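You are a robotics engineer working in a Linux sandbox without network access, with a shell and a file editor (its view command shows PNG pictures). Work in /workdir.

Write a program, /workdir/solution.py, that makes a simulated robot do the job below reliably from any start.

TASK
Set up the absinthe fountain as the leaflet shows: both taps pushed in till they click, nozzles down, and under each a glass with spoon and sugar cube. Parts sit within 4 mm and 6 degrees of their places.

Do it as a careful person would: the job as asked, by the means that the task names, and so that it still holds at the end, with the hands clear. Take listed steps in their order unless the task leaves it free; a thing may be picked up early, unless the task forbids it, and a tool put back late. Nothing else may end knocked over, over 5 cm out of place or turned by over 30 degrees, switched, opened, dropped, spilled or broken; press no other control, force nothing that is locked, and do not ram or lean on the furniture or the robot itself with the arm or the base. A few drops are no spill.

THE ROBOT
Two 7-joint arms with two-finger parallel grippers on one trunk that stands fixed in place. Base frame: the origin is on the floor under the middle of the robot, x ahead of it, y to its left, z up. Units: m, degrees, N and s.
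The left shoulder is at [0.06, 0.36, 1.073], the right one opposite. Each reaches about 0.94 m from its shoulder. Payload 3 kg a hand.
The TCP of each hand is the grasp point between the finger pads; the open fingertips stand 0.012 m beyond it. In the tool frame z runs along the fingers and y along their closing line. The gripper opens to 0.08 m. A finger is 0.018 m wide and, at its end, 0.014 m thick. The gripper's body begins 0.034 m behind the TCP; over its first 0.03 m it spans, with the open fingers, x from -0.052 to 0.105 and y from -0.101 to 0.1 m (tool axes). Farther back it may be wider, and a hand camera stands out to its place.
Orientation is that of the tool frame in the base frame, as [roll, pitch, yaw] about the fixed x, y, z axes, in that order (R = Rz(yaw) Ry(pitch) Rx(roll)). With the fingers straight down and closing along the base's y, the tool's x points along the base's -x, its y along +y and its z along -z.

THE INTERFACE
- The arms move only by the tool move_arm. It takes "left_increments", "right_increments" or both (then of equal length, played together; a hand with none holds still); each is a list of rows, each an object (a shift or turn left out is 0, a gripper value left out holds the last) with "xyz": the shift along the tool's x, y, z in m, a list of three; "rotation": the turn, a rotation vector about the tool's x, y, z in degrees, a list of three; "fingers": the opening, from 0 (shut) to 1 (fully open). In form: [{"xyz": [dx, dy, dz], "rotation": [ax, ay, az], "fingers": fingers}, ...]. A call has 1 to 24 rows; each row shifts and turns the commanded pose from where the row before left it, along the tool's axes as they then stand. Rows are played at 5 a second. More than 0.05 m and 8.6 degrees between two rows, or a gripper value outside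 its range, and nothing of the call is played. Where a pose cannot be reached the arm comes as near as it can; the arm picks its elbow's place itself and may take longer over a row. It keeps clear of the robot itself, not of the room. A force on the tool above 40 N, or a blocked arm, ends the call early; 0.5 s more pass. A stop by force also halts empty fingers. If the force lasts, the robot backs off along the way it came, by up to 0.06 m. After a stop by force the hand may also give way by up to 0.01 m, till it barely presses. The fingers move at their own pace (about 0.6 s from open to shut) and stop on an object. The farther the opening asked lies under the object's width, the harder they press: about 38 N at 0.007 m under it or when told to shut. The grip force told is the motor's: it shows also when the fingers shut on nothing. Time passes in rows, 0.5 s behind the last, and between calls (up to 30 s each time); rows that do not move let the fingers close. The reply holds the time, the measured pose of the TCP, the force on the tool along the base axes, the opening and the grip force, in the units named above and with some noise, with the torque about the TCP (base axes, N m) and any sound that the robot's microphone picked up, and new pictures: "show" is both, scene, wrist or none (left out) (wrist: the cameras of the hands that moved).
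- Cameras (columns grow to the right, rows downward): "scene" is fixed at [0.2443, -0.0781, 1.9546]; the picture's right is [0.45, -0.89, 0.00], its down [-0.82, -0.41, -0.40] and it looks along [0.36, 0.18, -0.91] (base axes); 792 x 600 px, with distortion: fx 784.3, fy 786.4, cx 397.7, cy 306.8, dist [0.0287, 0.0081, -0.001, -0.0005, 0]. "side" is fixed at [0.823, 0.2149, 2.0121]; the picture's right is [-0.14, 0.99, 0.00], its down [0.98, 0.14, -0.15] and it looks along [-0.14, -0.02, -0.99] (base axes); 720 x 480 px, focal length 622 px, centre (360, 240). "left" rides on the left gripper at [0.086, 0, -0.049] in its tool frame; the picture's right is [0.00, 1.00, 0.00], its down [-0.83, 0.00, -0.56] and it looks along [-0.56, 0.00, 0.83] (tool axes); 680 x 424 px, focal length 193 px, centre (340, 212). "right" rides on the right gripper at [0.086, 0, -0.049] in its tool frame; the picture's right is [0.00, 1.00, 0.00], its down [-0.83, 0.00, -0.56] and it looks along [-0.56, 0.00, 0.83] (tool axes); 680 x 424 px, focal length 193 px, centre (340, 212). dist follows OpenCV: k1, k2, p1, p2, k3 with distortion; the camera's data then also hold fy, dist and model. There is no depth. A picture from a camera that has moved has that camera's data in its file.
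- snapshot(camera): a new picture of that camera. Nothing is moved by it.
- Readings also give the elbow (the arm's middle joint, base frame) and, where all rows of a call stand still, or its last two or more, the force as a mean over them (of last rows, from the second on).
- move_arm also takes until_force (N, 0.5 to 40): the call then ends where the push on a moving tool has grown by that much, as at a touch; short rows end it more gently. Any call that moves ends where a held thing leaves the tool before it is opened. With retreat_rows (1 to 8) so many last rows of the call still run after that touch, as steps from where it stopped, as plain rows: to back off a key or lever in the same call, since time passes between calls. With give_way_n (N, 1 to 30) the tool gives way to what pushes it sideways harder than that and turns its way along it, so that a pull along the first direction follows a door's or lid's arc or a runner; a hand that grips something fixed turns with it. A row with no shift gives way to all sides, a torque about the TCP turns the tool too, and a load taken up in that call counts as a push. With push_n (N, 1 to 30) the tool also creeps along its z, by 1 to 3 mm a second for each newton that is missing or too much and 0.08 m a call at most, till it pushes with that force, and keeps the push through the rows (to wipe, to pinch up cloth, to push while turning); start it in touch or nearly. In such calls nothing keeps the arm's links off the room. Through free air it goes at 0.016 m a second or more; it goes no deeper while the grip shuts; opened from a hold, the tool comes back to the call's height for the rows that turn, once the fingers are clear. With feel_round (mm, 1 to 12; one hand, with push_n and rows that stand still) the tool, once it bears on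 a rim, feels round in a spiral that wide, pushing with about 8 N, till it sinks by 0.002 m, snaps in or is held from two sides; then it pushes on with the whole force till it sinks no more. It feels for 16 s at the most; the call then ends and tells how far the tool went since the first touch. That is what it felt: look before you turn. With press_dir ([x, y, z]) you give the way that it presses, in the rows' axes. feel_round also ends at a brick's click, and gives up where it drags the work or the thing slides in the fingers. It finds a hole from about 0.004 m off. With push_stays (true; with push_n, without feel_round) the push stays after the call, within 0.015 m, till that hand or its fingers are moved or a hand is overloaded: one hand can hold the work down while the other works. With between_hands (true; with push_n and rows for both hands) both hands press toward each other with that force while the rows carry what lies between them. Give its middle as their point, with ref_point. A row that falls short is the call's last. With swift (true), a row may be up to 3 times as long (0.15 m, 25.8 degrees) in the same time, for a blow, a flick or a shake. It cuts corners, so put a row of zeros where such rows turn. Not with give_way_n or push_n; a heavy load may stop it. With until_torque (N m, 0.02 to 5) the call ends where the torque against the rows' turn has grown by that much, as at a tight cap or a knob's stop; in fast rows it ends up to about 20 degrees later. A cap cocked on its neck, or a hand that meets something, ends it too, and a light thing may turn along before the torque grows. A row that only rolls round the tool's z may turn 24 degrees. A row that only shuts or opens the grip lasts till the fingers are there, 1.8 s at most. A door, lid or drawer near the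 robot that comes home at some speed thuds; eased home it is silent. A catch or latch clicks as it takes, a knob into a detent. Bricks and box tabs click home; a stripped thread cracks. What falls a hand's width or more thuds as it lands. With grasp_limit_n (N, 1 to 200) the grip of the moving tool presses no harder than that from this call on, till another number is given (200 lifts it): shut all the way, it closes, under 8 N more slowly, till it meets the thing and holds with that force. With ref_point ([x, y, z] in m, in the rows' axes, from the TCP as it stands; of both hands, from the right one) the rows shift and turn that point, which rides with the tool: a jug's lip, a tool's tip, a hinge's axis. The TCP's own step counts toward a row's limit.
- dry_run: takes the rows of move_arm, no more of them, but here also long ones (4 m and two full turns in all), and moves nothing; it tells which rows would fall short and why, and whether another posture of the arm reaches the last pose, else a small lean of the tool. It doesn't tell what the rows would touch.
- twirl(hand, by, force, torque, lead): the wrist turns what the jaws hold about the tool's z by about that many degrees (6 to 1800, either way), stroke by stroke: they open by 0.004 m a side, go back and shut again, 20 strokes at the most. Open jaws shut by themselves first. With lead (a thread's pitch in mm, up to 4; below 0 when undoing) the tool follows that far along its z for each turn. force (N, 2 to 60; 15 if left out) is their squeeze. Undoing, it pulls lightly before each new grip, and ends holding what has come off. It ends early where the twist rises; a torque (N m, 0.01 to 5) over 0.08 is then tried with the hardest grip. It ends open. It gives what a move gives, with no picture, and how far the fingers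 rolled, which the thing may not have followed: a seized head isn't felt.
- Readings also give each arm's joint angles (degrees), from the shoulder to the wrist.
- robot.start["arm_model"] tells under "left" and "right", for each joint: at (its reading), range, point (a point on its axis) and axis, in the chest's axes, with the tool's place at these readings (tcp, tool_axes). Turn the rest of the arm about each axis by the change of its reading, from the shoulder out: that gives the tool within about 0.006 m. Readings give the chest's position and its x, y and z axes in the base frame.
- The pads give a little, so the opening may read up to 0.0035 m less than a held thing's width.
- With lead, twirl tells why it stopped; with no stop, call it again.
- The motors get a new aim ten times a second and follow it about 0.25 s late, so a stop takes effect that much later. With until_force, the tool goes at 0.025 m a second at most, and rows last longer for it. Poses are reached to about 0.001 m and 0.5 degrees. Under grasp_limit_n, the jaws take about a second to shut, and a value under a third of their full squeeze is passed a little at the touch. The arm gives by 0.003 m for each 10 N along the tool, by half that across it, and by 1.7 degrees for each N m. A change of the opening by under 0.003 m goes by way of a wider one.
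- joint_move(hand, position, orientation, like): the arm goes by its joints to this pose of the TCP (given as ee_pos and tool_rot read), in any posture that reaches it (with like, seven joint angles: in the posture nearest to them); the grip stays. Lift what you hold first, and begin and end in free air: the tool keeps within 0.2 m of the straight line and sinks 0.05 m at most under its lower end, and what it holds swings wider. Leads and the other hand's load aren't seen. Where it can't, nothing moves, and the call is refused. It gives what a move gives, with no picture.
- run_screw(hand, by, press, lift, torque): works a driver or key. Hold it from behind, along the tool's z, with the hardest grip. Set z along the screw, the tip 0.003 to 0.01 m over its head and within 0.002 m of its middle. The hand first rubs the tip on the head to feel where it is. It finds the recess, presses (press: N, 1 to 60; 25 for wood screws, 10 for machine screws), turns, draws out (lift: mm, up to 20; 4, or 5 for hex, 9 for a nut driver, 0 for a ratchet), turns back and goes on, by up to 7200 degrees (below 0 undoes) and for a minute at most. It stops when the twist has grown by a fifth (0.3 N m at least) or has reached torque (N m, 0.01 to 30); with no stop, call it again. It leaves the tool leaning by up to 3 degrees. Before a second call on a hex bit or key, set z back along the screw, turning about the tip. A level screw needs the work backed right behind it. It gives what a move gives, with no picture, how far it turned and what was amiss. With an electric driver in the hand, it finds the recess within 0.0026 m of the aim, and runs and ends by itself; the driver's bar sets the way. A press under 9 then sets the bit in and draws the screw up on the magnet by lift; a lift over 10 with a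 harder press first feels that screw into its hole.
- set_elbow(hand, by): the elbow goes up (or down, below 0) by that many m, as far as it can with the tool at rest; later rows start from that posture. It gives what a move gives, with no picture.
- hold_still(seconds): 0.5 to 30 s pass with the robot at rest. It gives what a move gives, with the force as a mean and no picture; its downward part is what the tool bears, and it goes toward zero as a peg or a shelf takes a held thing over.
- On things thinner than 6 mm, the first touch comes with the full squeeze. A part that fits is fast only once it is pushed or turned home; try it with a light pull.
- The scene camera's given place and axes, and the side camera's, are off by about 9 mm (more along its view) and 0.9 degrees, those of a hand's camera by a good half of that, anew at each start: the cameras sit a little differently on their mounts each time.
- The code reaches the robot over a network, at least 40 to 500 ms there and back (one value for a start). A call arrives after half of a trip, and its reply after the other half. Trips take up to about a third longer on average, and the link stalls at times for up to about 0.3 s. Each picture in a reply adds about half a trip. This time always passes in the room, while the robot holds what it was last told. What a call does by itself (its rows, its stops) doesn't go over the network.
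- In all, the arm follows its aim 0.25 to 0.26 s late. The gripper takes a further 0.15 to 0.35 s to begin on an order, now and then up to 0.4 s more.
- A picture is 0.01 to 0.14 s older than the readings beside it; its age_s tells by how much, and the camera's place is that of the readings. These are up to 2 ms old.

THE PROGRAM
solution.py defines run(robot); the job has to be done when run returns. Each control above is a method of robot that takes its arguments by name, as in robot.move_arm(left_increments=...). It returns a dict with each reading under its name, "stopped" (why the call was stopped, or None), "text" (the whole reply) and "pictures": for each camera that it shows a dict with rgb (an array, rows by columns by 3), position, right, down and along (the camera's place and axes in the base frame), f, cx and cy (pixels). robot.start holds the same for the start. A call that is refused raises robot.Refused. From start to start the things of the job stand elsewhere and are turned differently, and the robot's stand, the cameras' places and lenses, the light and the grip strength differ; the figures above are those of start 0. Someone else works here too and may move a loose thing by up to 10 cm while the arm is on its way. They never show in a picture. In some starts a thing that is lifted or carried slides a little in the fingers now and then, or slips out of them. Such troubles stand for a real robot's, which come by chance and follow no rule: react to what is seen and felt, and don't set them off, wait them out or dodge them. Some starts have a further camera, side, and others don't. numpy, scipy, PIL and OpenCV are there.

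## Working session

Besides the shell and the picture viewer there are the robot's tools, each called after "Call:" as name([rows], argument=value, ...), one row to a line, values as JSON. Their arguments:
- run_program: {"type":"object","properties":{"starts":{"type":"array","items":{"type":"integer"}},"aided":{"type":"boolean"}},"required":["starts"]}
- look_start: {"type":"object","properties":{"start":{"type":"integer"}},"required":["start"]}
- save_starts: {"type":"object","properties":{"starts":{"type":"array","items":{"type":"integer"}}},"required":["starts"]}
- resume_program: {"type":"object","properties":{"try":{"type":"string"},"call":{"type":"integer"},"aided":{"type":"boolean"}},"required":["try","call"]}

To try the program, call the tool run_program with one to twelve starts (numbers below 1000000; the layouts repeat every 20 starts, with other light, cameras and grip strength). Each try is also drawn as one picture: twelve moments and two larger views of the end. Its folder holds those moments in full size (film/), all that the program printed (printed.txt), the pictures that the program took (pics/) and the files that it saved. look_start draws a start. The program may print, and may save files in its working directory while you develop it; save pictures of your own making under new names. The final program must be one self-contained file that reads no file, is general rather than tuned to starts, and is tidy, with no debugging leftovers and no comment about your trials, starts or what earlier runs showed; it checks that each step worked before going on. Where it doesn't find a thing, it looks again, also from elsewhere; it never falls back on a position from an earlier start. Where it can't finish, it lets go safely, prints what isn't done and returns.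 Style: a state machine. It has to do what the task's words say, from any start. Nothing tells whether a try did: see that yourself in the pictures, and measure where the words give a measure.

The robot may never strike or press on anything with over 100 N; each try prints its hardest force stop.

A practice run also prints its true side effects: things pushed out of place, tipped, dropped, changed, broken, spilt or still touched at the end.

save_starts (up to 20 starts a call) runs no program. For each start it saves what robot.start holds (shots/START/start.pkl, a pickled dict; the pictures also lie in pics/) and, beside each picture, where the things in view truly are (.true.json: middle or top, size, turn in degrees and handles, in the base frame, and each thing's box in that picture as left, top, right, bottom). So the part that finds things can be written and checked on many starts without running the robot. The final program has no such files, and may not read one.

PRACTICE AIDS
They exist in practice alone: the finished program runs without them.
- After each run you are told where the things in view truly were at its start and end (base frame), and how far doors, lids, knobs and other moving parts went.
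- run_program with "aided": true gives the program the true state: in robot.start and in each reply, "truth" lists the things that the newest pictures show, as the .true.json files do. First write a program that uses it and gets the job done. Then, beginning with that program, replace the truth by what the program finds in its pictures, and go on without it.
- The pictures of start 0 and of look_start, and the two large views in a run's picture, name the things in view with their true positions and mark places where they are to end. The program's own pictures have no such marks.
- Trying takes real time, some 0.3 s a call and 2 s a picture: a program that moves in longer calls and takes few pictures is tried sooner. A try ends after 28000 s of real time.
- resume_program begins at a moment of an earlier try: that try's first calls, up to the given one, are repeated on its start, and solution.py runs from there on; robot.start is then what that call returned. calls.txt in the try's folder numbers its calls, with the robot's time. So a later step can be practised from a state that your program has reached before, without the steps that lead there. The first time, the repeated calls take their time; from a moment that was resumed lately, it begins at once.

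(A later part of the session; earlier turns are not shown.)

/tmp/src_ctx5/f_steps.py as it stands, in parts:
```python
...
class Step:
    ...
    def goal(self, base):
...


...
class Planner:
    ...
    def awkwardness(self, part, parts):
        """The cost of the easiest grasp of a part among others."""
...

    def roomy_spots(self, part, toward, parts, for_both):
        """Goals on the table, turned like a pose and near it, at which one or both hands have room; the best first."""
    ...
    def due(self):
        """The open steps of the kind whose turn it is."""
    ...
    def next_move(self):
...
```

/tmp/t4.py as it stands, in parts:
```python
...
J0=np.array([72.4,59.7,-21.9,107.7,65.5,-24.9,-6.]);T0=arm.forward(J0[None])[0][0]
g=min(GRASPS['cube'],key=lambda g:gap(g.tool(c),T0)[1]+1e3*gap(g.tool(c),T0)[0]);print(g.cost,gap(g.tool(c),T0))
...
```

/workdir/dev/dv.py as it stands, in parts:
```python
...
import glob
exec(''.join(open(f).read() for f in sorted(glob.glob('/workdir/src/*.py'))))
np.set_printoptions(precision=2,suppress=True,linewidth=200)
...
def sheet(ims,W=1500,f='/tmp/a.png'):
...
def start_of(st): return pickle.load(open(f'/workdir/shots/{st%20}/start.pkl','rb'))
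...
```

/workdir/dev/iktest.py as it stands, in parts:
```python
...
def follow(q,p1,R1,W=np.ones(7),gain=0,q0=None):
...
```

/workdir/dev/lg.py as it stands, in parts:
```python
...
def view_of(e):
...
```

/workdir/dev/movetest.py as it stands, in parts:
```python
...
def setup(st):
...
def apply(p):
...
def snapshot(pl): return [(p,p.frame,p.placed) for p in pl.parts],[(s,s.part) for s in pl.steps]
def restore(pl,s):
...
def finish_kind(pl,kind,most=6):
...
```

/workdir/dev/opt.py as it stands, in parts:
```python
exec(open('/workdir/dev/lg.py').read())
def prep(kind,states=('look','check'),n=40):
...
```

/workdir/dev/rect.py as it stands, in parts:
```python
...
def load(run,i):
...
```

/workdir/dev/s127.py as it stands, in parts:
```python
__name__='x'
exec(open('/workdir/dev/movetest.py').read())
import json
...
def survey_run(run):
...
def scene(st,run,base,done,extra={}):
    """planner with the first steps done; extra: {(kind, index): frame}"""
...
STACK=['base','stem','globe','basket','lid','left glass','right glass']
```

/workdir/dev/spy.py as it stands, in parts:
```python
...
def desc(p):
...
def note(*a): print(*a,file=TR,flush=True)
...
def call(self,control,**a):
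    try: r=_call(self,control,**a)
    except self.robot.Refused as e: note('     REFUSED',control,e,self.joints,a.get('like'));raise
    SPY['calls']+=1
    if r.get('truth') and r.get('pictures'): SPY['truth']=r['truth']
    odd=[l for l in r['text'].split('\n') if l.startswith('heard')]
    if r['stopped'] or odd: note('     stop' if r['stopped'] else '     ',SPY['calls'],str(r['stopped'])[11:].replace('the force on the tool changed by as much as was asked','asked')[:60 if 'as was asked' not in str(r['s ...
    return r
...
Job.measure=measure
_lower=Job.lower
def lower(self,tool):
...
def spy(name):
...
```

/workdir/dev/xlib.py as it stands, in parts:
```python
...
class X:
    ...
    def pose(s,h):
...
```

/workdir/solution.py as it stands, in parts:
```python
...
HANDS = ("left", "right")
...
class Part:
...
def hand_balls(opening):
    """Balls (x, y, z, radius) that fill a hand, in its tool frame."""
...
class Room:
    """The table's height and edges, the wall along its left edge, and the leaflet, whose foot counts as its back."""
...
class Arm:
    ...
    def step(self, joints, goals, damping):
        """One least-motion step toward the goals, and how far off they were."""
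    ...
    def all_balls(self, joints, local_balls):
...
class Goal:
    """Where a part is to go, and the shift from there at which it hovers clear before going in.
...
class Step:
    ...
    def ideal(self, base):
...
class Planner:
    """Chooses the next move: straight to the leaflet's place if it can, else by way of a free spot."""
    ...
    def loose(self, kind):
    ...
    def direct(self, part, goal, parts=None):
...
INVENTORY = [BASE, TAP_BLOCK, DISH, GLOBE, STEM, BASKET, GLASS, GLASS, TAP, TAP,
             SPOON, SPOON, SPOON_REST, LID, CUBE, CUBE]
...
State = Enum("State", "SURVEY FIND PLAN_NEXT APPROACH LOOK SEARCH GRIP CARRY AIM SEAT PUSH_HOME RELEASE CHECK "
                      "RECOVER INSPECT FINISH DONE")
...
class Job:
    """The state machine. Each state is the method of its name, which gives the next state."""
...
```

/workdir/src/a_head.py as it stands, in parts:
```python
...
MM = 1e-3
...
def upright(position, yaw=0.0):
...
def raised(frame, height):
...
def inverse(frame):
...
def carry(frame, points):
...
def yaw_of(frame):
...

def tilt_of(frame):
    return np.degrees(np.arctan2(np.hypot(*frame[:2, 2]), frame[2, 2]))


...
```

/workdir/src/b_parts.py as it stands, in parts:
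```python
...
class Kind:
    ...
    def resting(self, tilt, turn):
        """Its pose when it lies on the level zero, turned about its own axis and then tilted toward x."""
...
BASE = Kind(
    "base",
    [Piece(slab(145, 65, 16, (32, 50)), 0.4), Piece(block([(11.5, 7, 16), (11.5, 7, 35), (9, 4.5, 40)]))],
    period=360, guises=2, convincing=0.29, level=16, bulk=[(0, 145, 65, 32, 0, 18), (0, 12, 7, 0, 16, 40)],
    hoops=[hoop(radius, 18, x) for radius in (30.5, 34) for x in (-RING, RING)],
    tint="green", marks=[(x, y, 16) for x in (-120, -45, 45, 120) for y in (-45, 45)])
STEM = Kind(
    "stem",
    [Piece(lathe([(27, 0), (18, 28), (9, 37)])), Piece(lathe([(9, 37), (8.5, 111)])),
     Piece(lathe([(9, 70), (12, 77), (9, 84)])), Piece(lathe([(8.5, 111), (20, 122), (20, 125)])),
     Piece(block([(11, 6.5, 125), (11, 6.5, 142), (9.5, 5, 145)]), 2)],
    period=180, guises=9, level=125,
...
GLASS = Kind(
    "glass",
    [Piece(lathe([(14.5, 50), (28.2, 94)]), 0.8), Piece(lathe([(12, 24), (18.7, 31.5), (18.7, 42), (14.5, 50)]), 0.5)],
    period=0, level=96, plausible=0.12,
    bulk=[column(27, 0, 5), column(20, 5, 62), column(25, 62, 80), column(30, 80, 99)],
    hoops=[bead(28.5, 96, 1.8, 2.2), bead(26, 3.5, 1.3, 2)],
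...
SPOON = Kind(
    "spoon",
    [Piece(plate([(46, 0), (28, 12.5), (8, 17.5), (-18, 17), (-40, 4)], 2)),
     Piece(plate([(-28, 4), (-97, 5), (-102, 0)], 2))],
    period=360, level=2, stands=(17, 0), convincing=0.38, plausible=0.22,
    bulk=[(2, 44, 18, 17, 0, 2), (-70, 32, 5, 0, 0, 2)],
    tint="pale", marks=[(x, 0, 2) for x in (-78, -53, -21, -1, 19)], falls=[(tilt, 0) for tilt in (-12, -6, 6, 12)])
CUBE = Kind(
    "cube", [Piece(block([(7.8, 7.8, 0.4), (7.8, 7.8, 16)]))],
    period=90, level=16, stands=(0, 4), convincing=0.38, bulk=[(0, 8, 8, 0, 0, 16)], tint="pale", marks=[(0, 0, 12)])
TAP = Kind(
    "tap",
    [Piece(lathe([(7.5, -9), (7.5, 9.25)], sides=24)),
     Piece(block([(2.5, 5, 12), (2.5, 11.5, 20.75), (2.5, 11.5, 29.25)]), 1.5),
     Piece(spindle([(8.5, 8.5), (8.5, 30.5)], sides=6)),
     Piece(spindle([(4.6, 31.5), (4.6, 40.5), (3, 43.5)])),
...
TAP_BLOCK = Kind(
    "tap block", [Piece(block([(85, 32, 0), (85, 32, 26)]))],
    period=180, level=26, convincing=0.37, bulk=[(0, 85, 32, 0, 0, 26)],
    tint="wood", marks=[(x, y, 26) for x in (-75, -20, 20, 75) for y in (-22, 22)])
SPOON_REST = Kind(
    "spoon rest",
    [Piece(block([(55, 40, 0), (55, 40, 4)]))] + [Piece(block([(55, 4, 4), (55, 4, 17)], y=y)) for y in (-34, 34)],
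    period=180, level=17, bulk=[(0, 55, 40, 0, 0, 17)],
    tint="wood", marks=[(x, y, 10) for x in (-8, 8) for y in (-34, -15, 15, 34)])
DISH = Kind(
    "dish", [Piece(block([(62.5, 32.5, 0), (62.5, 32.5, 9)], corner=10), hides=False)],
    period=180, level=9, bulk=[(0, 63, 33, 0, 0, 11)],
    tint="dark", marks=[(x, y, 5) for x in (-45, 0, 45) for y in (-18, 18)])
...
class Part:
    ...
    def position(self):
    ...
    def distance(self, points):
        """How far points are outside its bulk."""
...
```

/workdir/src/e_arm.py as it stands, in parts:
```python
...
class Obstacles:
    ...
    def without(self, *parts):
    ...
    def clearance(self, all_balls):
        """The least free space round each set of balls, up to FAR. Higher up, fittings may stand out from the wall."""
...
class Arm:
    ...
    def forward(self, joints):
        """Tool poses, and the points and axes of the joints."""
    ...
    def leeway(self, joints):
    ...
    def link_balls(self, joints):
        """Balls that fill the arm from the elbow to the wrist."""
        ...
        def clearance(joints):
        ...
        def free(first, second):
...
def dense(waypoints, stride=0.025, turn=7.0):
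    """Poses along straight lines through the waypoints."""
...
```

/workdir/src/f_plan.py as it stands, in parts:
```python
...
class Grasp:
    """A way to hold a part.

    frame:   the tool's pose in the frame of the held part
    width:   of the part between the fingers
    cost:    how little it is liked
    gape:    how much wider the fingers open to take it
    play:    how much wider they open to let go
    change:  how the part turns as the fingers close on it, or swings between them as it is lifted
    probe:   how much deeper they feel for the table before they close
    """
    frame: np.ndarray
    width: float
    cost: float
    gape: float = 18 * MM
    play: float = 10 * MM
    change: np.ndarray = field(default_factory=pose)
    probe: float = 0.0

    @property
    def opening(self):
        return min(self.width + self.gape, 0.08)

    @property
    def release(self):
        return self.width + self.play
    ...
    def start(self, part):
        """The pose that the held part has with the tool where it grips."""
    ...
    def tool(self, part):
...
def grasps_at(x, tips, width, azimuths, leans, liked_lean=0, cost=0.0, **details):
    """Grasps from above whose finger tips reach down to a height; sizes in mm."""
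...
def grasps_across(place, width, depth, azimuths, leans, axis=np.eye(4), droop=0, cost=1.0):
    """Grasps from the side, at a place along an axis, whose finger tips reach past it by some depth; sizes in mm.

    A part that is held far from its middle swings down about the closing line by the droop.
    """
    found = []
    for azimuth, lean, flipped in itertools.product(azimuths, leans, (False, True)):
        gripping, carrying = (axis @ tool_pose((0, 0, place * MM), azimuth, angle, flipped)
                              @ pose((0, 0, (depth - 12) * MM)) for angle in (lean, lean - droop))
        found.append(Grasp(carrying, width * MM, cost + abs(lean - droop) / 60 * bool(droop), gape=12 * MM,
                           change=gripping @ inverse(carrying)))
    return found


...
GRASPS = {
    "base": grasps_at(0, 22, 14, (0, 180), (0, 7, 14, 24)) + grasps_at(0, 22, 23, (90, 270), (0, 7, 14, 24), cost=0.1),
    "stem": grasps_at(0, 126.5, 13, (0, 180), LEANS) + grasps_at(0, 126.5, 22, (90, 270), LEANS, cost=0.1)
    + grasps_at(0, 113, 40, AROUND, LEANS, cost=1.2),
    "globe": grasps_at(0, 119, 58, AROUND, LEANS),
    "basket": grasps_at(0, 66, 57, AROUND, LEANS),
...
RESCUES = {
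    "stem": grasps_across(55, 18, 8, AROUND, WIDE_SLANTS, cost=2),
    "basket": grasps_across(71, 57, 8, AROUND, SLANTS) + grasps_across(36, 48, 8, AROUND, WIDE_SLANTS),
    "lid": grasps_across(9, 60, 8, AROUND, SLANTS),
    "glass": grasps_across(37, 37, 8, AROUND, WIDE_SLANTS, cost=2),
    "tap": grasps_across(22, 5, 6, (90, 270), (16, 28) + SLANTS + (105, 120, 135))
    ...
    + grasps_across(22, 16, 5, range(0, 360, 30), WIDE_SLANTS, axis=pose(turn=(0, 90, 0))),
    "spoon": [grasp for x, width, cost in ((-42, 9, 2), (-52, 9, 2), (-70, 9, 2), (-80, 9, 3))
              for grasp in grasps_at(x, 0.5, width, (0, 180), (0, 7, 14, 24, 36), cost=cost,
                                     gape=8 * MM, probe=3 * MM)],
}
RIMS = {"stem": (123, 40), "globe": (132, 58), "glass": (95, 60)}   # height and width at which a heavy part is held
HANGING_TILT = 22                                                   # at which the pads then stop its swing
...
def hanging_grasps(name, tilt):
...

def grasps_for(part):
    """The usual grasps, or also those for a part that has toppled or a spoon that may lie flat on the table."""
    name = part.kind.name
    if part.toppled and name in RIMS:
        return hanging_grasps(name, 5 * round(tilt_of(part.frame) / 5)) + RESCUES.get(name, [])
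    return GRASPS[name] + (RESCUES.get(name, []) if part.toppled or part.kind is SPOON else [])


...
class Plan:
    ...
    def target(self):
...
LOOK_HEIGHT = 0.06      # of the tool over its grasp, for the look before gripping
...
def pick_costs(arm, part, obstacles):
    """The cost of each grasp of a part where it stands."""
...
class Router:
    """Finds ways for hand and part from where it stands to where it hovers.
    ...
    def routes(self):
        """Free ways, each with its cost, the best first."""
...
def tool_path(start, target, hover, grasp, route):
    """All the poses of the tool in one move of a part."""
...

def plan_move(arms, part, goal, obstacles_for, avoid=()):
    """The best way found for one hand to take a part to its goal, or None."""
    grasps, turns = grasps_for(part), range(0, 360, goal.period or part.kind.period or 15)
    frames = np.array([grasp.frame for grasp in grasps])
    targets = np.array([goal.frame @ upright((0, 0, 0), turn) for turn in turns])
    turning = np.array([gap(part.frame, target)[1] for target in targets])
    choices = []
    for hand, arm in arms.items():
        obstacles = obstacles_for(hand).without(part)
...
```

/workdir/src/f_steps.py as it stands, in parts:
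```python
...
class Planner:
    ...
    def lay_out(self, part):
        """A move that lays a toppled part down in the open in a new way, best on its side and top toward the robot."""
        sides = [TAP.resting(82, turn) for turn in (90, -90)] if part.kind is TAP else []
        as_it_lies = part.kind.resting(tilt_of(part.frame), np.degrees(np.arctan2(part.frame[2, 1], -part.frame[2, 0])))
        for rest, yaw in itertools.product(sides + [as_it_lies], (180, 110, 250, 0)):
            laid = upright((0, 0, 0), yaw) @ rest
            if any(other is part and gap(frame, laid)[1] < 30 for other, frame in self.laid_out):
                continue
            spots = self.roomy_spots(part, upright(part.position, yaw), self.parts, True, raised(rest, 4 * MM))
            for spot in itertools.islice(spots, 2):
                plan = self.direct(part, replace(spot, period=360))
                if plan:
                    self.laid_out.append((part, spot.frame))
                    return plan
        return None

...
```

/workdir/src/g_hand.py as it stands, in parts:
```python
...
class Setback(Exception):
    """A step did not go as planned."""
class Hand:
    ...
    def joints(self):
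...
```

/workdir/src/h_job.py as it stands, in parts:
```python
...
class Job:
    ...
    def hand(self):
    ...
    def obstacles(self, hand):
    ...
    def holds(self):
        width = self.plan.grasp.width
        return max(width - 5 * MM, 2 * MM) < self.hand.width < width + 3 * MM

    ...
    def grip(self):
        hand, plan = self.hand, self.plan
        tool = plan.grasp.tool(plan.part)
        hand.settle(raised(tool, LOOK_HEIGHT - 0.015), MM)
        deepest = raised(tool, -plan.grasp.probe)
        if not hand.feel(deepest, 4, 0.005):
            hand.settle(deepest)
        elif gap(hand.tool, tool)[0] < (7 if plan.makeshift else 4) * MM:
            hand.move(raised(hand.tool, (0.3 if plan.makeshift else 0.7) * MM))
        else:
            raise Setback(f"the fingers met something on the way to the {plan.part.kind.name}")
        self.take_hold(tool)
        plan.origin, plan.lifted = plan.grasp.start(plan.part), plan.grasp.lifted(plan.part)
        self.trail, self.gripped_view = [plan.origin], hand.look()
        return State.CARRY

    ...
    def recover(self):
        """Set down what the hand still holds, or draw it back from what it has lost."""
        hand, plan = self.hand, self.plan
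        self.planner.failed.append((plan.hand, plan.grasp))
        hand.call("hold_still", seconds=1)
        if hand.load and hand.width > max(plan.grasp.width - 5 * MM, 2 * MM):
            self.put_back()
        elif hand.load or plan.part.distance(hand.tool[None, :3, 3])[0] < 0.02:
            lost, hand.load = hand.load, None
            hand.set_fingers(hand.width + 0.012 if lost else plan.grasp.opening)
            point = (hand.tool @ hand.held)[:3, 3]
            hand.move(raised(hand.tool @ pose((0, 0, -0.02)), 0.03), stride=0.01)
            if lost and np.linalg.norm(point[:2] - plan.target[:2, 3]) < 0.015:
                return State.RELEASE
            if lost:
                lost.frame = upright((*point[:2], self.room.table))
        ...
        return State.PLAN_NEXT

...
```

```bash
cd /workdir && cat >> /tmp/t4.py <<'EOF'
path60,_=pickle.load(open('/tmp/p128.pkl','rb'))
path=path60[4:-4]@inverse(path60[4])@g.tool(c);k=np.linalg.norm(path[:,:3,3]-(.6793,.1142,1.0678),axis=1).argmin()
h,t=arm.follow(J,np.concatenate([dense([raised(path[0],.06),path[0]]),path]));cl=ob.clearance(arm.link_balls(h))
for i in range(len(J)): print(h[i,0],h[i,4],t[i],h[i,k+4],'%.0f'%(cl[i].min()*1e3),'step %.1f'%np.abs(np.diff(h[i],axis=0)).max(),'leeway %.1f'%arm.leeway(h[i]).min())
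h,t=arm.follow(J0[None],path);print('real');print(h[0,:k+1][::-2][::-1],t,ob.clearance(arm.link_balls(h))*1e3)
EOF
time python /tmp/t4.py
```

```text
1.7 (np.float64(0.0022048295125467435), np.float64(0.36831754656107013))
route 1.4669816385905194 0.1807986819368816
route 1.5135819727965498 0.18228470366036276
route 1.5190106572545858 0.17643143217273297
route 1.6660211439946249 0.20487978711891658
[ 93.31  63.44 -45.5  106.68 100.67  -5.56 -29.18] [ 94.71  75.35 -47.42 100.27 112.99  -1.87 -32.56] True [ 89.94  52.14 -90.11 116.54 105.5   71.13 -94.6 ] 30 step 10.3 leeway 23.6
[ 87.61  55.92 -40.74 118.93  45.   -14.2   19.66] [ 82.87  63.08 -35.32 113.99  44.82 -18.    22.34] False [-57.17  56.89  82.91 118.51 -56.86  21.55  -7.26] -44 step 25.8 leeway 5.9
[ 92.56  59.89 -58.51 121.84 -26.77 -13.84  90.35] [ 91.07  69.57 -55.91 117.7  -22.57 -16.7   93.67] False [  19.88   30.95  -18.31   86.52 -114.67  -33.     90.54] 5 step 15.7 leeway 0.0
[ 82.44  54.68 -32.77 111.51  73.64 -16.72 -11.68] [ 73.64  60.12 -23.25 107.35  66.32 -23.61  -6.22] True [-56.46  51.12  80.64 119.77 -47.2   17.43 -13.08] -43 step 15.7 leeway 6.0
[ 66.19  50.09 -14.31 106.78  79.46 -28.08 -28.83] [ 63.73  58.09 -11.98 104.18  70.24 -30.41 -18.14] False [-55.95  47.93  79.53 120.57 -40.73  15.39 -17.34] -41 step 16.1 leeway 2.6
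real
[[ 75.57  57.18 -25.22 108.95  69.27 -22.01  -9.45]
 [ 68.03  48.82 -19.74 115.52  56.27 -25.79  -7.68]
 [ 62.72  41.36 -16.98 120.82  47.24 -26.52  -8.09]
 [ 58.33  33.98 -15.36 125.07  40.01 -25.21  -9.6 ]
 [ 32.58  28.95  -0.15 129.88   8.86 -26.97  -4.2 ]
 [ 13.82  26.52  10.91 129.93 -12.96 -23.57   0.65]
 [ -3.02  23.39  24.04 128.86 -28.06 -17.28   6.69]
 [-31.73  29.32  50.51 125.29 -45.85  -7.39   9.15]
 [-48.67  41.03  69.23 122.9  -49.27   4.76  -1.26]
 [-56.44  50.98  80.59 119.8  -46.94  17.34 -13.25]] [ True] [[ 30.    30.    30.    30.    30.    30.    30.    30.    30.    30.    30.    30.    30.    30.    30.    30.    30.    21.37  -0.73 -16.11 -33.38 -40.58 -42.47 -39.57 -32.5  -20.87 -21.63 -21.67
  -20.99 -19.62 -17.55 -14.78 -13.12]]
real	0m1.693s
user	0m1.778s
sys	0m0.078s
```

```bash
cd /workdir && cat > dev/spoontest.py <<'EOF'
"""spoons settled on whatever is under their route; does the planner find a way?"""
__name__='x'
exec(open('/workdir/dev/movetest.py').read())
from scipy.optimize import linprog
def heights(parts,table,xy):
    h=np.full(len(xy),table)
    for p in parts:
        l=carry(inverse(p.frame),np.c_[xy,np.full(len(xy),p.position[2])])[:,:2]
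        for pc in p.kind.pieces:
            n=pc.planes;o=l@n[:,:2].T+n[:,3];up,dn,vt=n[:,2]>1e-6,n[:,2]<-1e-6,np.abs(n[:,2])<=1e-6
            top=(-o[:,up]/n[up,2]).min(1);bot=(-o[:,dn]/n[dn,2]).max(1)
            ok=(top>=bot)&(o[:,vt]<=0).all(1);h[ok]=np.maximum(h[ok],top[ok]+p.position[2])
    return h
UNDER=SPOON.samples[SPOON.samples[:,2]<1e-4,:3][::2]
def settle(pl,part,x,y,yaw):
    others=[p for p in pl.parts if p is not part];f=upright((x,y,pl.room.table),yaw)
    low=[p for p in others if p.kind in(BASE,TAP,TAP_BLOCK,SPOON_REST,DISH,CUBE) or p.kind is SPOON and not p.placed]
    h=heights(low,pl.room.table,carry(f,UNDER)[:,:2])
    r=linprog([1,-.018,0],A_ub=-np.c_[np.ones(len(h)),UNDER[:,:2]],b_ub=-h,bounds=[(None,None)]*3)
    z,a,b=r.x
    if abs(a)>.5 or abs(b)>.8: return None
    f=upright((x,y,z),yaw)@pose(turn=(0,-np.degrees(np.arcsin(a)),0))@pose(turn=(np.degrees(np.arcsin(b)),0,0))
    pts=carry(f,UNDER)
    if any(p.distance(pts).min()<0 for p in others if p.kind in(GLASS,STEM)) or carry(f,np.array([-.018,0,0]))[0]<pl.room.front: return None
    return f
def test(st,n):
    rng=np.random.default_rng(st);c=f'/tmp/sp_state{st}.pkl';pl=setup(st)
    if os.path.exists(c):
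        F,S=pickle.load(open(c,'rb'))
        for p,(f,q) in zip(pl.parts,F): p.frame,p.placed=f,q
        for s,k in zip(pl.steps,S): s.part=None if k is None else pl.parts[k]
    else:
        while pl.due()[0].kind is not SPOON: apply(pl.next_move())
        pickle.dump(([(p.frame,p.placed) for p in pl.parts],[s.part and pl.parts.index(s.part) for s in pl.steps]),open(c,'wb'))
    N=bad=0;t=time.time()
    for _ in range(2):
        p=pl.next_move()
        if p.part.kind is not SPOON: break
        way=dense([p.lifted,*p.route],.01);s=snapshot(pl);k=0
        for tries in range(200):
            if k==n: break
            w=way[rng.integers(len(way))];f=settle(pl,p.part,*(w[:2,3]+rng.normal(0,.012,2)),yaw_of(w)+rng.normal(0,12))
            if f is None: continue
            k+=1;p.part.frame=f;pl.laid_out=[];N+=1
            ok=np.isfinite(pl.awkwardness(p.part,pl.parts));out=[]
            if ok: ok,out=finish_kind(pl,SPOON,6)
            roll=np.degrees(np.arctan2(f[2,1],f[2,2]))
            if not ok or (VERBOSE and abs(roll)>8): print('  ','ok' if ok else 'FAIL',st,'%.3f %.3f z%.0f yaw%.0f pitch%.0f roll%.0f'%(*f[:2,3],(f[2,3]-pl.room.table)*1e3,yaw_of(f),np.degrees(np.arcsin(f[2,0])),roll),out[:3],flush=True)
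            bad+=not ok;restore(pl,s)
        apply(p)
    print(st,'n',N,'bad',bad,'t%.0f'%(time.time()-t),flush=True)
VERBOSE=os.environ.get('V')
if sys.argv[0].endswith('spoontest.py'):
    for st in map(int,sys.argv[2:]): test(st,int(sys.argv[1]))
EOF
export OMP_NUM_THREADS=1 OPENBLAS_NUM_THREADS=1; (timeout 550 python dev/spoontest.py 6 0 1 2 3 > /tmp/sp_a.txt 2>&1 &) ; timeout 550 python dev/spoontest.py 6 7 8 9 10 > /tmp/sp_b.txt 2>&1; sleep 5; cat /tmp/sp_a.txt /tmp/sp_b.txt | cut -c1-200
```

```text
0 n 12 bad 0 t107
   FAIL 1 0.658 -0.084 z9 yaw-30 pitch4 roll-27 []
   FAIL 1 0.662 -0.063 z9 yaw-3 pitch4 roll-29 []
   FAIL 1 0.731 0.001 z16 yaw-13 pitch0 roll0 []
   FAIL 1 0.659 -0.054 z-0 yaw10 pitch0 roll0 []
   FAIL 1 0.690 -0.071 z10 yaw4 pitch-7 roll-29 []
1 n 12 bad 5 t78
2 n 12 bad 0 t78
   FAIL 3 0.645 0.236 z22 yaw2 pitch-8 roll-1 []
   FAIL 3 0.653 0.064 z-0 yaw-3 pitch0 roll0 []
3 n 12 bad 2 t51
   FAIL 7 0.695 0.130 z13 yaw4 pitch5 roll5 []
   FAIL 7 0.770 0.187 z16 yaw-25 pitch0 roll0 []
   FAIL 7 0.762 0.164 z16 yaw-14 pitch0 roll0 []
7 n 12 bad 3 t110
   FAIL 8 0.701 -0.031 z11 yaw-9 pitch5 roll32 []
   FAIL 8 0.674 -0.062 z9 yaw-12 pitch4 roll-28 []
8 n 12 bad 2 t69
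   FAIL 9 0.670 -0.050 z14 yaw-17 pitch7 roll-29 []
   FAIL 9 0.711 0.056 z16 yaw-26 pitch0 roll0 []
   FAIL 9 0.652 0.029 z-0 yaw-6 pitch0 roll0 []
9 n 12 bad 3 t72
   FAIL 10 0.669 0.060 z14 yaw5 pitch-10 roll46 []
10 n 12 bad 1 t76
```

```bash
cd /workdir && python - <<'EOF'
import re
def sub(f,a,b):
    s=open(f).read();assert s.count(a)==1,(f,a,s.count(a));open(f,'w').write(s.replace(a,b))
sub('src/f_plan.py','''    "spoon": [grasp for x, width, cost in ((-42, 9, 2), (-52, 9, 2), (-70, 9, 2), (-80, 9, 3))
              for grasp in grasps_at(x, 0.5, width, (0, 180), (0, 7, 14, 24, 36), cost=cost,
                                     gape=8 * MM, probe=3 * MM)],
}
''','''}
PINCHES = ((-42, 9, 2), (-52, 9, 2), (-70, 9, 2), (-80, 9, 3), (-96, 9, 3.5),    # place along a spoon, width and cost
           (-10, 34, 3.5), (4, 34, 4))
''')
sub('src/f_plan.py','''def grasps_for(part):
    """The usual grasps, or also those for a part that has toppled or a spoon that may lie flat on the table."""
    name = part.kind.name
    if part.toppled and name in RIMS:
        return hanging_grasps(name, 5 * round(tilt_of(part.frame) / 5)) + RESCUES.get(name, [])
    return GRASPS[name] + (RESCUES.get(name, []) if part.toppled or part.kind is SPOON else [])
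''','''@cache
def pinching_grasps(roll):
    """Grasps with the very finger tips for a fallen spoon; they close level however far it has rolled."""
    across, down = np.cos(np.radians(roll)), abs(np.sin(np.radians(roll)))
    return [replace(grasp, frame=pose(turn=(-roll, 0, 0)) @ grasp.frame) for x, width, cost in PINCHES
            for grasp in grasps_at(x, 0.5 - width / 2 * down, width * across + 2 * down, (0, 180),
                                   (0, 7, 14, 24, 36, 48), cost=cost, gape=8 * MM, probe=3 * MM)]


def grasps_for(part):
    """The usual grasps, or also those for a part that has toppled or a spoon that may have fallen."""
    name = part.kind.name
    if part.kind is SPOON:
        return GRASPS[name] + pinching_grasps(10 * round(np.degrees(np.arctan2(*part.frame[2, 1:3])) / 10))
    if part.toppled and name in RIMS:
        return hanging_grasps(name, 5 * round(tilt_of(part.frame) / 5)) + RESCUES.get(name, [])
    return GRASPS[name] + (RESCUES.get(name, []) if part.toppled else [])
''')
sub('src/f_plan.py','''def plan_move(arms,''','''def gets_through(arm, joints, plan, obstacles):
    """Whether an arm that begins a planned move in some posture reaches all the way and keeps its links clear."""
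    path = tool_path(plan.grasp.start(plan.part), plan.target, plan.goal.hover, plan.grasp, plan.route)
    history = arm.follow(joints[None], path)[0][0]
    missed = np.linalg.norm(arm.forward(history)[0][:, :3, 3] - path[:, :3, 3], axis=1)
    return missed.max() < 8 * MM and obstacles.clearance(arm.link_balls(history)).min() > 0


def plan_move(arms,''')
sub('src/b_parts.py','''    tint="pale", marks=[(x, 0, 2) for x in (-78, -53, -21, -1, 19)], falls=[(tilt, 0) for tilt in (-12, -6, 6, 12)])''',
'''    tint="pale", marks=[(x, 0, 2) for x in (-78, -53, -21, -1, 19)],
    falls=[(tilt, 0) for tilt in (-12, -6, 6, 12)] + [(30, turn) for turn in (-90, 90)])''')
sub('src/h_job.py','''        tool = plan.grasp.tool(plan.part)
        hand.settle(raised(tool, LOOK_HEIGHT - 0.015), MM)
''','''        tool = plan.grasp.tool(plan.part)
        hand.settle(raised(tool, LOOK_HEIGHT - 0.015), MM)
        if not gets_through(hand.arm, hand.joints, plan, self.obstacles(hand).without(plan.part)):
            raise Setback(f"the {hand.name} arm would not get through from the posture that it has taken")
''')
sub('src/h_job.py','''        else:
            raise Setback(f"the fingers met''','''        else:
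            self.sought.append(plan.part)
            raise Setback(f"the fingers met''')
EOF
export OMP_NUM_THREADS=1 OPENBLAS_NUM_THREADS=1 V=1; (timeout 550 python dev/spoontest.py 6 0 1 2 3 > /tmp/sp_a.txt 2>&1 &) ; timeout 550 python dev/spoontest.py 6 7 8 9 10 > /tmp/sp_b.txt 2>&1; sleep 15; cat /tmp/sp_a.txt /tmp/sp_b.txt | cut -c1-190
```

```text
   ok 0 0.645 0.115 z36 yaw4 pitch1 roll36 ['~spo@0.62,0.00:R36(4>14)3.2', 'lspo:L10(14>-5)4.1', 'rspo:L10(14>-5)3.3']
   ok 0 0.669 0.117 z35 yaw3 pitch-25 roll37 ['~spo@0.64,-0.06:R44(3>14)3.1', 'rspo:L10(14>-5)3.3']
   ok 0 0.686 0.115 z33 yaw-4 pitch-21 roll31 ['~spo@0.64,-0.06:R37(-4>14)2.8', 'rspo:L10(14>-5)3.3']
   ok 0 0.672 0.129 z29 yaw23 pitch-9 roll43 ['~spo@0.62,0.00:R15(22>30)6.4MK', 'rspo:R20(14>-5)3.8']
0 n 12 bad 0 t77
   ok 1 0.667 0.022 z34 yaw-14 pitch-23 roll-11 ['~spo@0.64,-0.17:L17(-12>3)3.7', 'lspo:L10(3>-0)4.0', 'rspo:L10(3>-0)2.9']
   ok 1 0.669 0.040 z33 yaw-5 pitch-22 roll-11 ['~spo@0.64,-0.17:L16(-3>3)4.0', 'lspo:L10(3>-0)4.0', 'rspo:L10(3>-0)2.9']
   ok 1 0.658 -0.084 z9 yaw-30 pitch4 roll-27 ['~spo@0.63,-0.10:R11(-30>-1)5.1MK', 'rspo:L10(3>-0)2.9']
   ok 1 0.662 -0.063 z9 yaw-3 pitch4 roll-29 ['~spo@0.63,-0.10:L11(-3>-1)6.1MK', 'rspo:L10(3>-0)2.9']
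   FAIL 1 0.731 0.001 z16 yaw-13 pitch0 roll0 []
   FAIL 1 0.659 -0.054 z-0 yaw10 pitch0 roll0 []
   ok 1 0.690 -0.071 z10 yaw4 pitch-7 roll-29 ['~spo@0.63,-0.10:L1(4>-1)5.0MK', 'rspo:L10(3>-0)2.9']
1 n 12 bad 2 t104
   ok 2 0.671 0.265 z26 yaw-35 pitch-12 roll-28 ['~spo@0.60,-0.00:L27(-30>-3)4.4', 'lspo:L10(-3>-6)3.9', 'rspo:L10(-3>-6)3.2']
   ok 2 0.598 0.081 z13 yaw-1 pitch-9 roll-41 ['~spo@0.60,-0.00:R47(26>-3)4.3', 'rspo:L10(-3>-6)3.6']
   ok 2 0.638 0.107 z8 yaw16 pitch-7 roll-23 ['~spo@0.60,0.06:R23(20>-3)3.6', 'rspo:L10(-3>-6)3.2']
2 n 12 bad 0 t94
   ok 3 0.641 0.019 z10 yaw-4 pitch-9 roll-29 ['~spo@0.62,-0.05:R35(11>-5)4.5', 'rspo:L10(-5>4)3.6']
3 n 12 bad 0 t67
   ok 7 0.644 0.190 z22 yaw-4 pitch-29 roll44 ['~spo@0.60,0.03:R51(-4>-13)3.6', 'lspo:L10(-13>-6)4.0', 'rspo:L10(-13>-6)3.0']
   ok 7 0.656 0.172 z16 yaw-15 pitch-19 roll31 ['~spo@0.60,0.03:R32(-20>-13)4.2', 'lspo:L10(-13>-6)4.0', 'rspo:L10(-13>-6)3.0']
   FAIL 7 0.695 0.130 z13 yaw4 pitch5 roll5 ['~cub@0.58,-0.18:L0(-167>174)1.8']
   FAIL 7 0.770 0.187 z16 yaw-25 pitch0 roll0 []
   FAIL 7 0.762 0.164 z16 yaw-14 pitch0 roll0 []
   ok 7 0.721 0.128 z11 yaw-8 pitch6 roll19 ['~spo@0.62,0.10:R13(-8>-11)4.7MK', 'rspo:L10(-13>-6)3.0']
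7 n 12 bad 3 t108
   ok 8 0.635 0.123 z32 yaw-7 pitch-21 roll-31 ['~spo@0.73,0.01:L14(-7>-7)4.6MK', 'lspo:L10(-1>-3)3.9', 'rspo:L10(-3>-3)2.4']
   ok 8 0.701 -0.031 z11 yaw-9 pitch5 roll32 ['~spo@0.64,-0.16:R12(-9>3)4.7MK', 'rspo:L10(-1>-3)3.1']
   ok 8 0.674 -0.062 z9 yaw-12 pitch4 roll-28 ['~spo@0.64,-0.16:R4(-12>-1)5.0MK', 'rspo:L10(-1>-3)3.1']
8 n 12 bad 0 t106
   ok 9 0.670 -0.050 z14 yaw-17 pitch7 roll-29 ['~spo@0.69,-0.07:R14(-17>-8)4.9MK', 'rspo:L10(-4>-9)3.1']
   FAIL 9 0.711 0.056 z16 yaw-26 pitch0 roll0 []
9 n 12 bad 1 t94
   ok 10 0.651 0.046 z20 yaw0 pitch1 roll20 ['rspo:L22(-3>-6)3.3']
   ok 10 0.677 0.077 z16 yaw11 pitch-20 roll9 ['~spo@0.67,-0.05:L13(7>2)4.4', 'rspo:L0(2>-6)3.3']
   ok 10 0.669 0.060 z14 yaw5 pitch-10 roll46 ['~spo@0.58,-0.26:R14(-173>82)5.5MK', '~spo@0.67,-0.05:L47(-100>2)4.3', 'rspo:L0(2>-6)3.3']
10 n 12 bad 0 t80
```

```bash
cd /workdir && cat > dev/spoonbench.py <<'EOF'
exec(open('/workdir/dev/s127.py').read())
pl=scene(127,'036_start127',(.779,.2657,-96),STACK);C,room,_=survey_run('036_start127');s=start_of(127)
sp=pl.loose(SPOON);sp[0].frame=pl.steps[7].ideal(pl.base.frame);sp[1].frame=upright((.66,.12,room.table))
src=''.join(open(f).read() for f in sorted(glob.glob('/workdir/src/*.py')))
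src+=f'''
MODEL={ {h:{k:np.array(v).tolist() for k,v in m.items() if not isinstance(v,str)} for h,m in s['arm_model'].items() if isinstance(m,dict)} }
def survey(self):
    K={{k.name:k for k in INVENTORY}}
    self.room=Room({room.table},{room.front},{room.back},{room.right},{room.wall},np.array({room.leaflet.tolist()}))
    self.parts=[Part(K[n],np.array(f),q) for n,f,q in {[(p.kind.name,p.frame.tolist(),p.placed) for p in pl.parts]}]
    for s,k in zip(self.steps,{[s.part and pl.parts.index(s.part) for s in pl.steps]}): s.part=None if k is None else self.parts[k]
    for h,c in { {h:c.tolist() for h,c in C.items()} }.items(): self.hands[h].correction=np.array(c)
    self.rest={{'right':self.hands['right'].joints,'left':np.array({PJ['left']},float)}}
    arms={{n:h.arm for n,h in self.hands.items()}}
    self.planner=Planner(arms,{{h:arms[h].all_balls(self.rest[h][None],hand_balls(.08))[0] for h in HANDS}},self.room,self.parts,self.steps)
    self.planner.homes=[Part(K[n],np.array(f)) for n,f in {[(p.kind.name,p.frame.tolist()) for p in pl.homes]}]
    self.sought=[self.parts[{pl.parts.index(sp[1])}]]
    return State.PLAN_NEXT
Job.survey=survey
ALL=PINCHES
# place, yaw, height of release, pinches allowed afterwards
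CASES=[((.70,.015),-10,.006,ALL[5:6]),((.70,.012),-10,.006,ALL[4:5]),((.612,-.003),-13,.022,ALL)]
_next=Planner.next_move
def next_move(self):
    global PINCHES
    if self.due()[0].kind is not SPOON:
        if not CASES: return None
        xy,yaw,z,allowed=CASES.pop(0);step=self.steps[8];part=step.part;step.part=None;part.placed=False
        PINCHES=ALL;pinching_grasps.cache_clear()
        plan=self.direct(part,Goal(upright((*xy,self.room.table+z),yaw),np.array([0,0,.014])))
        PINCHES=allowed;pinching_grasps.cache_clear();note('CASE',xy,bool(plan))
        if plan: return plan
        step.part=part;part.placed=True
        return next_move(self)
    return _next(self)
Planner.next_move=next_move
_run0=run
def run(robot):
    robot.start.setdefault('arm_model',MODEL);_run0(robot)
'''+open('/workdir/dev/spy.py').read()
open('/workdir/solution.py','w').write(src)
EOF
sed -i "s/if l.startswith('heard')\]/if l.startswith('heard') or 'leant' in l or 'out of reach' in l]/" dev/spy.py; grep -n "leant" dev/spy.py | cut -c1-150; python dev/spoonbench.py && python -c "import ast;ast.parse(open('/workdir/solution.py').read())"; sed -n 362,368p runs/036_start127/calls.txt
```

```text
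30:    odd=[l for l in r['text'].split('\n') if l.startswith('heard') or 'leant' in l or 'out of reach' in l]
362 660.3 s move_arm
363 663.3 s move_arm
364 665.1 s hold_still
365 666.7 s move_arm
366 668.5 s move_arm
367 670.7 s joint_move
368 671.6 s move_arm
```

Call:
resume_program(try="036_start127", call=366, aided=true)

```text
start 127: the program ran to its end; ended at 924 s after 124 calls; force stops 0; side effects: none; picture: runs/039_start127/film.png
truly, at the start (base frame, m): fountain base middle [0.794, 0.252, 0.76], turned -91.0 degrees; fountain stem middle [0.831, 0.639, 0.812], turned -39.0 degrees; fountain globe middle [0.769, 0.492, 0.807], turned 111.0 degrees; ice basket middle [0.62, 0.435, 0.778], turned 122.0 degrees; fountain lid middle [0.638, 0.61, 0.761], turned -64.0 degrees; absinthe glass middle [0.806, -0.114, 0.789], turned -50.0 degrees; absinthe spoon middle [0.589, 0.102, 0.758], turned 167.0 degrees; sugar cube middle [0.552, -0.071, 0.748], turned -86.0 degrees; absinthe glass middle [0.831, -0.011, 0.789], turned -90.0 degrees; absinthe spoon middle [0.574, 0.038, 0.758], turned 167.0 degrees; sugar cube middle [0.702, 0.012, 0.748], turned 13.0 degrees; fountain tap middle [0.602, 0.312, 0.776], turned -79.0 degrees; fountain tap middle [0.62, 0.213, 0.776], turned -79.0 degrees; tap block middle [0.611, 0.263, 0.753], turned -79.0 degrees; spoon rest middle [0.593, 0.067, 0.748], turned -103.0 degrees; sugar dish middle [0.66, -0.085, 0.744], turned 0.0 degrees
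truly, at the end (base frame, m): fountain base middle [0.779, 0.266, 0.76], turned -96.0 degrees; fountain stem middle [0.779, 0.266, 0.828], turned -96.0 degrees; fountain globe middle [0.779, 0.266, 0.948], turned 84.0 degrees; ice basket middle [0.779, 0.265, 0.989], turned 115.0 degrees; fountain lid middle [0.779, 0.265, 1.041], turned -71.0 degrees; absinthe glass middle [0.77, 0.17, 0.805], turned -52.0 degrees; absinthe spoon middle [0.626, 0.13, 0.756], turned 166.0 degrees; sugar cube middle [0.552, -0.071, 0.748], turned -86.0 degrees; absinthe glass middle [0.792, 0.361, 0.805], turned -117.0 degrees; absinthe spoon middle [0.76, 0.366, 0.856], turned 174.0 degrees; sugar cube middle [0.702, 0.012, 0.748], turned 13.0 degrees; fountain tap middle [0.602, 0.312, 0.776], turned -79.0 degrees; fountain tap middle [0.62, 0.213, 0.776], turned -79.0 degrees; tap block middle [0.611, 0.263, 0.753], turned -79.0 degrees
Setback in GRIP: the spoon is not in the fingers.
The spoon is no longer where it was.
No way found to set the right spoon.
Not done: right spoon, left cube, right cube, left tap, right tap.
```

```bash
cd /workdir && cp dev/solution_036.py solution.py; cut -c1-170 runs/039_start127/trace.txt; cat > /tmp/t5.py <<'EOF'
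exec(open('/workdir/dev/lg.py').read())
L=load('039_start127')
ims=[]
for e in L:
    if np.linalg.norm(e['tool'][:2,3]-(.58,.14))<.09 and e['state']=='look':
        v=view_of(e);im=v.rgb[::-1,::-1,::-1][60:360,170:510].copy();cv2.putText(im,f"{e['move']} {e['state']}",(5,290),0,.6,(0,255,255),2);ims.append(im)
sheet(ims[:8],W=1400)
EOF
python /tmp/t5.py
```

```text
   survey 0
   search 0
     measure tap 3 m0.46 d [0.1 0.1 0. ] -0.3 err[0.1 0.2 0.1] yaw-1.2 tilt90
     measure spoon rest 3 m0.39 d [-0.2 -0.4  0. ] -0.1 err[-0.5 -0.2  0.1] yaw-0.3 tilt0
     measure cube 3 m0.51 d [-0.2  0.1  0. ] 1.9 err[-0.5 -0.4  0.1] yaw1.5 tilt0
1 ~spoon@0.65,0.12>0.62,0.10:L9(-14>-17)6.1 call 7 t680 cpu4
     measure spoon 2 m0.48 d [0.  0.2 0. ] 0.1 err[-0.3  0.3 11.7] yaw0.4 tilt31
   SETBACK grip the spoon is not in the fingers
   recover 26
2 ~spoon@0.65,0.12>0.62,0.10:R9(-14>-17)6.1 call 29 t722 cpu2
     measure spoon 2 m0.13 d [0. 0. 0.] 0.0 err[-1.4  0.8 13.7] yaw-0.6 tilt90
   search 38
     measure tap block 3 m0.48 d [-0.3  0.3  0. ] -0.1 err[-0.2 -0.5  0.1] yaw-0.4 tilt0
     measure tap 3 m0.45 d [-0.2  0.1  0. ] 0.2 err[-0.   0.3  0.1] yaw-1.0 tilt90
     measure spoon rest 3 m0.37 d [-0.1  0.3  0. ] 0.0 err[-0.6  0.1  0.1] yaw-0.3 tilt0
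     measure cube 3 m0.51 d [-0. -0.  0.] 0.1 err[-0.6 -0.4  0.1] yaw1.5 tilt0
3 left spoon@0.79,0.36>0.79,0.36:L10(-6>-6)2.4 call 88 t845 cpu2
     measure spoon 2 m0.55 d [-2.2 -0.4  0. ] -0.5 err[ 0.1 -0.3  0.1] yaw-0.5 tilt0
     held spoon w9.4 err[ 0.  -0.1  0.1] yaw-0.4 tilt0
     held spoon w9.4 err[-0.2 -0.2  0.7] yaw-0.4 tilt0
     held spoon w9.4 err[ 0.3 -0.8  0.2] yaw-0.4 tilt0
     measure glass 2 m0.29 d [ 2.3 -1.5  0. ] 0.0 err[-0.5 -0.4  0.1] yaw0.0 tilt0
     stop 116 row 18 (left hand): asked; t [] [ 0.2  0.  -0.1]
     lower -0.6
     measure spoon 2 m0.55 d [-1.1  0.3  0. ] -0.2 err[ 0.1 -0.6  0.1] yaw-0.2 tilt0
   finish 122
cpu 59.807643098 calls 124 wall 1073.9161629676819 MB 549 t 924.2
```

View /tmp/a.png

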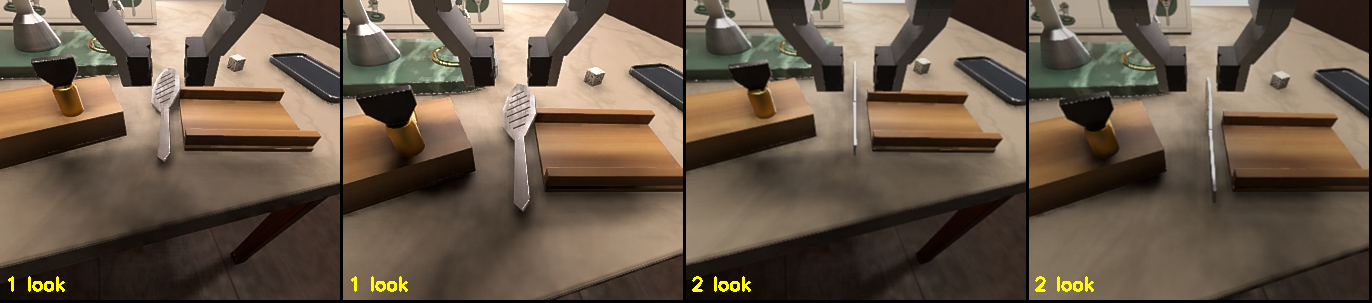

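```bash
cd /workdir && python - <<'EOF'
def sub(f,a,b):
    s=open(f).read();assert s.count(a)==1,(f,a,s.count(a));open(f,'w').write(s.replace(a,b))
s=open('src/f_plan.py').read()
a=s.index('@cache\ndef pinching_grasps');b=s.index('    if part.toppled and name in RIMS:')
s=s[:a]+'''@cache
def pinching_grasps(roll):
    """Grasps with the very finger tips for a fallen spoon. One that has rolled they turn up on its edge."""
    if roll:
        edge = 90 * np.sign(roll)
        return [replace(grasp, frame=pose(turn=(-edge, 0, 0)) @ raised(grasp.frame, -2.5 * MM), cost=grasp.cost + 1,
                        change=pose(turn=(edge - roll, 0, 0)), give=8.4 * MM)
                for grasp in pinching_grasps(0) if grasp.width < 0.01]
    return [grasp for x, width, cost in PINCHES
            for grasp in grasps_at(x, 0.5, width, (0, 180), (0, 7, 14, 24, 36, 48), cost=cost,
                                   gape=8 * MM, probe=3 * MM)]


def grasps_for(part):
    """The usual grasps, or also those for a part that has toppled or a spoon that may have fallen."""
    name = part.kind.name
    if part.kind is SPOON:
        roll = 10 * round(roll_of(part.frame) / 10)
        return GRASPS[name] + pinching_grasps(0) + (pinching_grasps(roll) if part.toppled and abs(roll) > 10 else [])
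'''+s[b:]
open('src/f_plan.py','w').write(s)
sub('src/f_plan.py','''    play:    how much wider they open to let go
''','''    play:    how much wider they open to let go
    give:    how much narrower they may close on it
''')
sub('src/f_plan.py','''    play: float = 10 * MM
''','''    play: float = 10 * MM
    give: float = 5 * MM
''')
sub('src/f_plan.py','''cost + abs(lean - droop) / 60 * bool(droop), gape=12 * MM,
                           change=''','''cost + abs(lean - droop) / 60 * bool(droop), gape=12 * MM,
                           give=min(5, width - 2) * MM, change=''')
sub('src/a_head.py','''def tilt_of(frame):''','''def roll_of(frame):
    return np.degrees(np.arctan2(frame[2, 1], frame[2, 2]))


def tilt_of(frame):''')
sub('src/h_job.py','''        width = self.plan.grasp.width
        return max(width - 5 * MM, 2 * MM) < self.hand.width < width + 3 * MM''','''        grasp = self.plan.grasp
        return -grasp.give < self.hand.width - grasp.width < 3 * MM''')
sub('src/h_job.py','hand.width > max(plan.grasp.width - 5 * MM, 2 * MM):','hand.width > plan.grasp.width - plan.grasp.give:')
sub('src/f_steps.py','''        """A move that lays a toppled part down in the open in a new way, best on its side and top toward the robot."""
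        sides = [TAP.resting(82, turn) for turn in (90, -90)] if part.kind is TAP else []
''','''        """A move that lays a toppled part down in the open in a new way, best on its side and top toward the robot.

        A spoon is left leaning on its edge, so that it sinks flat the right way up.
        """
        turn = np.copysign(90, roll_of(part.frame))
        sides = {TAP: [TAP.resting(82, 90), TAP.resting(82, -90)],
                 SPOON: [upright((0, 0, 0), 180 - turn) @ SPOON.resting(68, turn)]}.get(part.kind, [])
''')
sub('dev/spy.py','''_lower=Job.lower''','''_holds=Job.holds
def holds(self):
    r=_holds(self)
    if not r: note('     width %.1f'%(self.hand.width*1e3))
    return r
Job.holds=holds
_lower=Job.lower''')
EOF
cat > /tmp/t6.py <<'EOF'
exec(open('/workdir/dev/s127.py').read())
pl=scene(127,'036_start127',(.779,.2657,-96),STACK+['left spoon']);sp=pl.loose(SPOON)[0];sp.frame=pickle.load(open('/tmp/sp127.pkl','rb'))
for k in range(3):
    t=time.time();p=pl.next_move();print(desc(p),yaw_of(p.target),roll_of(p.target),p.grasp.frame[0,3],tilt_of(p.target@p.grasp.frame),time.time()-t);apply(p)
    if sp.toppled: sp.frame=upright((*sp.position[:2],pl.room.table),yaw_of(sp.frame))
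EOF
python /tmp/t6.py && python dev/spoonbench.py
```

```text
~cub@0.58,-0.18:L0(-167>174)1.8 -6.000000000000013 0.0 0.0 180.0 5.683349132537842
Traceback (most recent call last):
  File "/tmp/t6.py", line 4, in <module>
    t=time.time();p=pl.next_move();print(desc(p),yaw_of(p.target),roll_of(p.target),p.grasp.frame[0,3],tilt_of(p.target@p.grasp.frame),time.time()-t);apply(p)
                                         ~~~~^^^
  File "<string>", line 4, in desc
AttributeError: 'NoneType' object has no attribute 'grasp'
```

```bash
cd /workdir && cat > /tmp/t7.py <<'EOF'
exec(open('/workdir/dev/s127.py').read())
pl=scene(127,'036_start127',(.779,.2657,-96),STACK+['left spoon']);sp=pl.loose(SPOON)[0];sp.frame=pickle.load(open('/tmp/sp127.pkl','rb'))
G=grasps_for(sp)
for h in HANDS:
    c=pick_costs(pl.arms[h],sp,pl.obstacles(h));print(h,[(k,round(G[k].frame[0,3]*1e3),round(180-tilt_of(G[k].tool(sp))),round(c[k],1)) for k in map(int,np.flatnonzero(np.isfinite(c)))])
rest=upright((0,0,0),270)@SPOON.resting(68,-90);print(roll_of(rest),yaw_of(rest))
for yaw in (180,110,250,0):
    for s in itertools.islice(pl.roomy_spots(sp,upright(sp.position,yaw),pl.parts,True,raised(rest,4*MM)),4):
        p=pl.direct(sp,replace(s,period=360));print(yaw,s.frame[:3,3],yaw_of(s.frame),p and desc(p))
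k=np.flatnonzero(np.isfinite(c))
if len(k):
    R=Router(sp,G[k[0]],raised(s.frame,.014),pl.obstacles(h).without(sp));print(R.free(R.ends),R.ends[:,:3,3],[c for c,r in R.routes()])
EOF
python /tmp/t7.py
```

```text
left []
right []
-68.00000000000001 180.0
180 [ 0.67 -0.03  0.76] -1.4973101006804627e-14 None
180 [ 0.67 -0.18  0.76] -1.4973101006804627e-14 None
180 [ 0.79 -0.03  0.76] -1.4973101006804627e-14 None
180 [ 0.73 -0.03  0.76] -1.4973101006804627e-14 None
110 [ 0.59 -0.21  0.76] -70.00000000000003 None
110 [ 0.77 -0.03  0.76] -70.00000000000003 None
110 [0.8  0.   0.76] -70.00000000000003 None
110 [ 0.8  -0.06  0.76] -70.00000000000003 None
250 [0.68 0.09 0.76] 70.00000000000001 None
250 [0.77 0.03 0.76] 70.00000000000001 None
250 [ 0.8  -0.    0.76] 70.00000000000001 None
250 [0.8  0.06 0.76] 70.00000000000001 None
0 [ 0.61 -0.18  0.76] 180.0 None
0 [0.7  0.06 0.76] 180.0 None
0 [0.76 0.03 0.76] 180.0 None
0 [ 0.76 -0.03  0.76] 180.0 None
```

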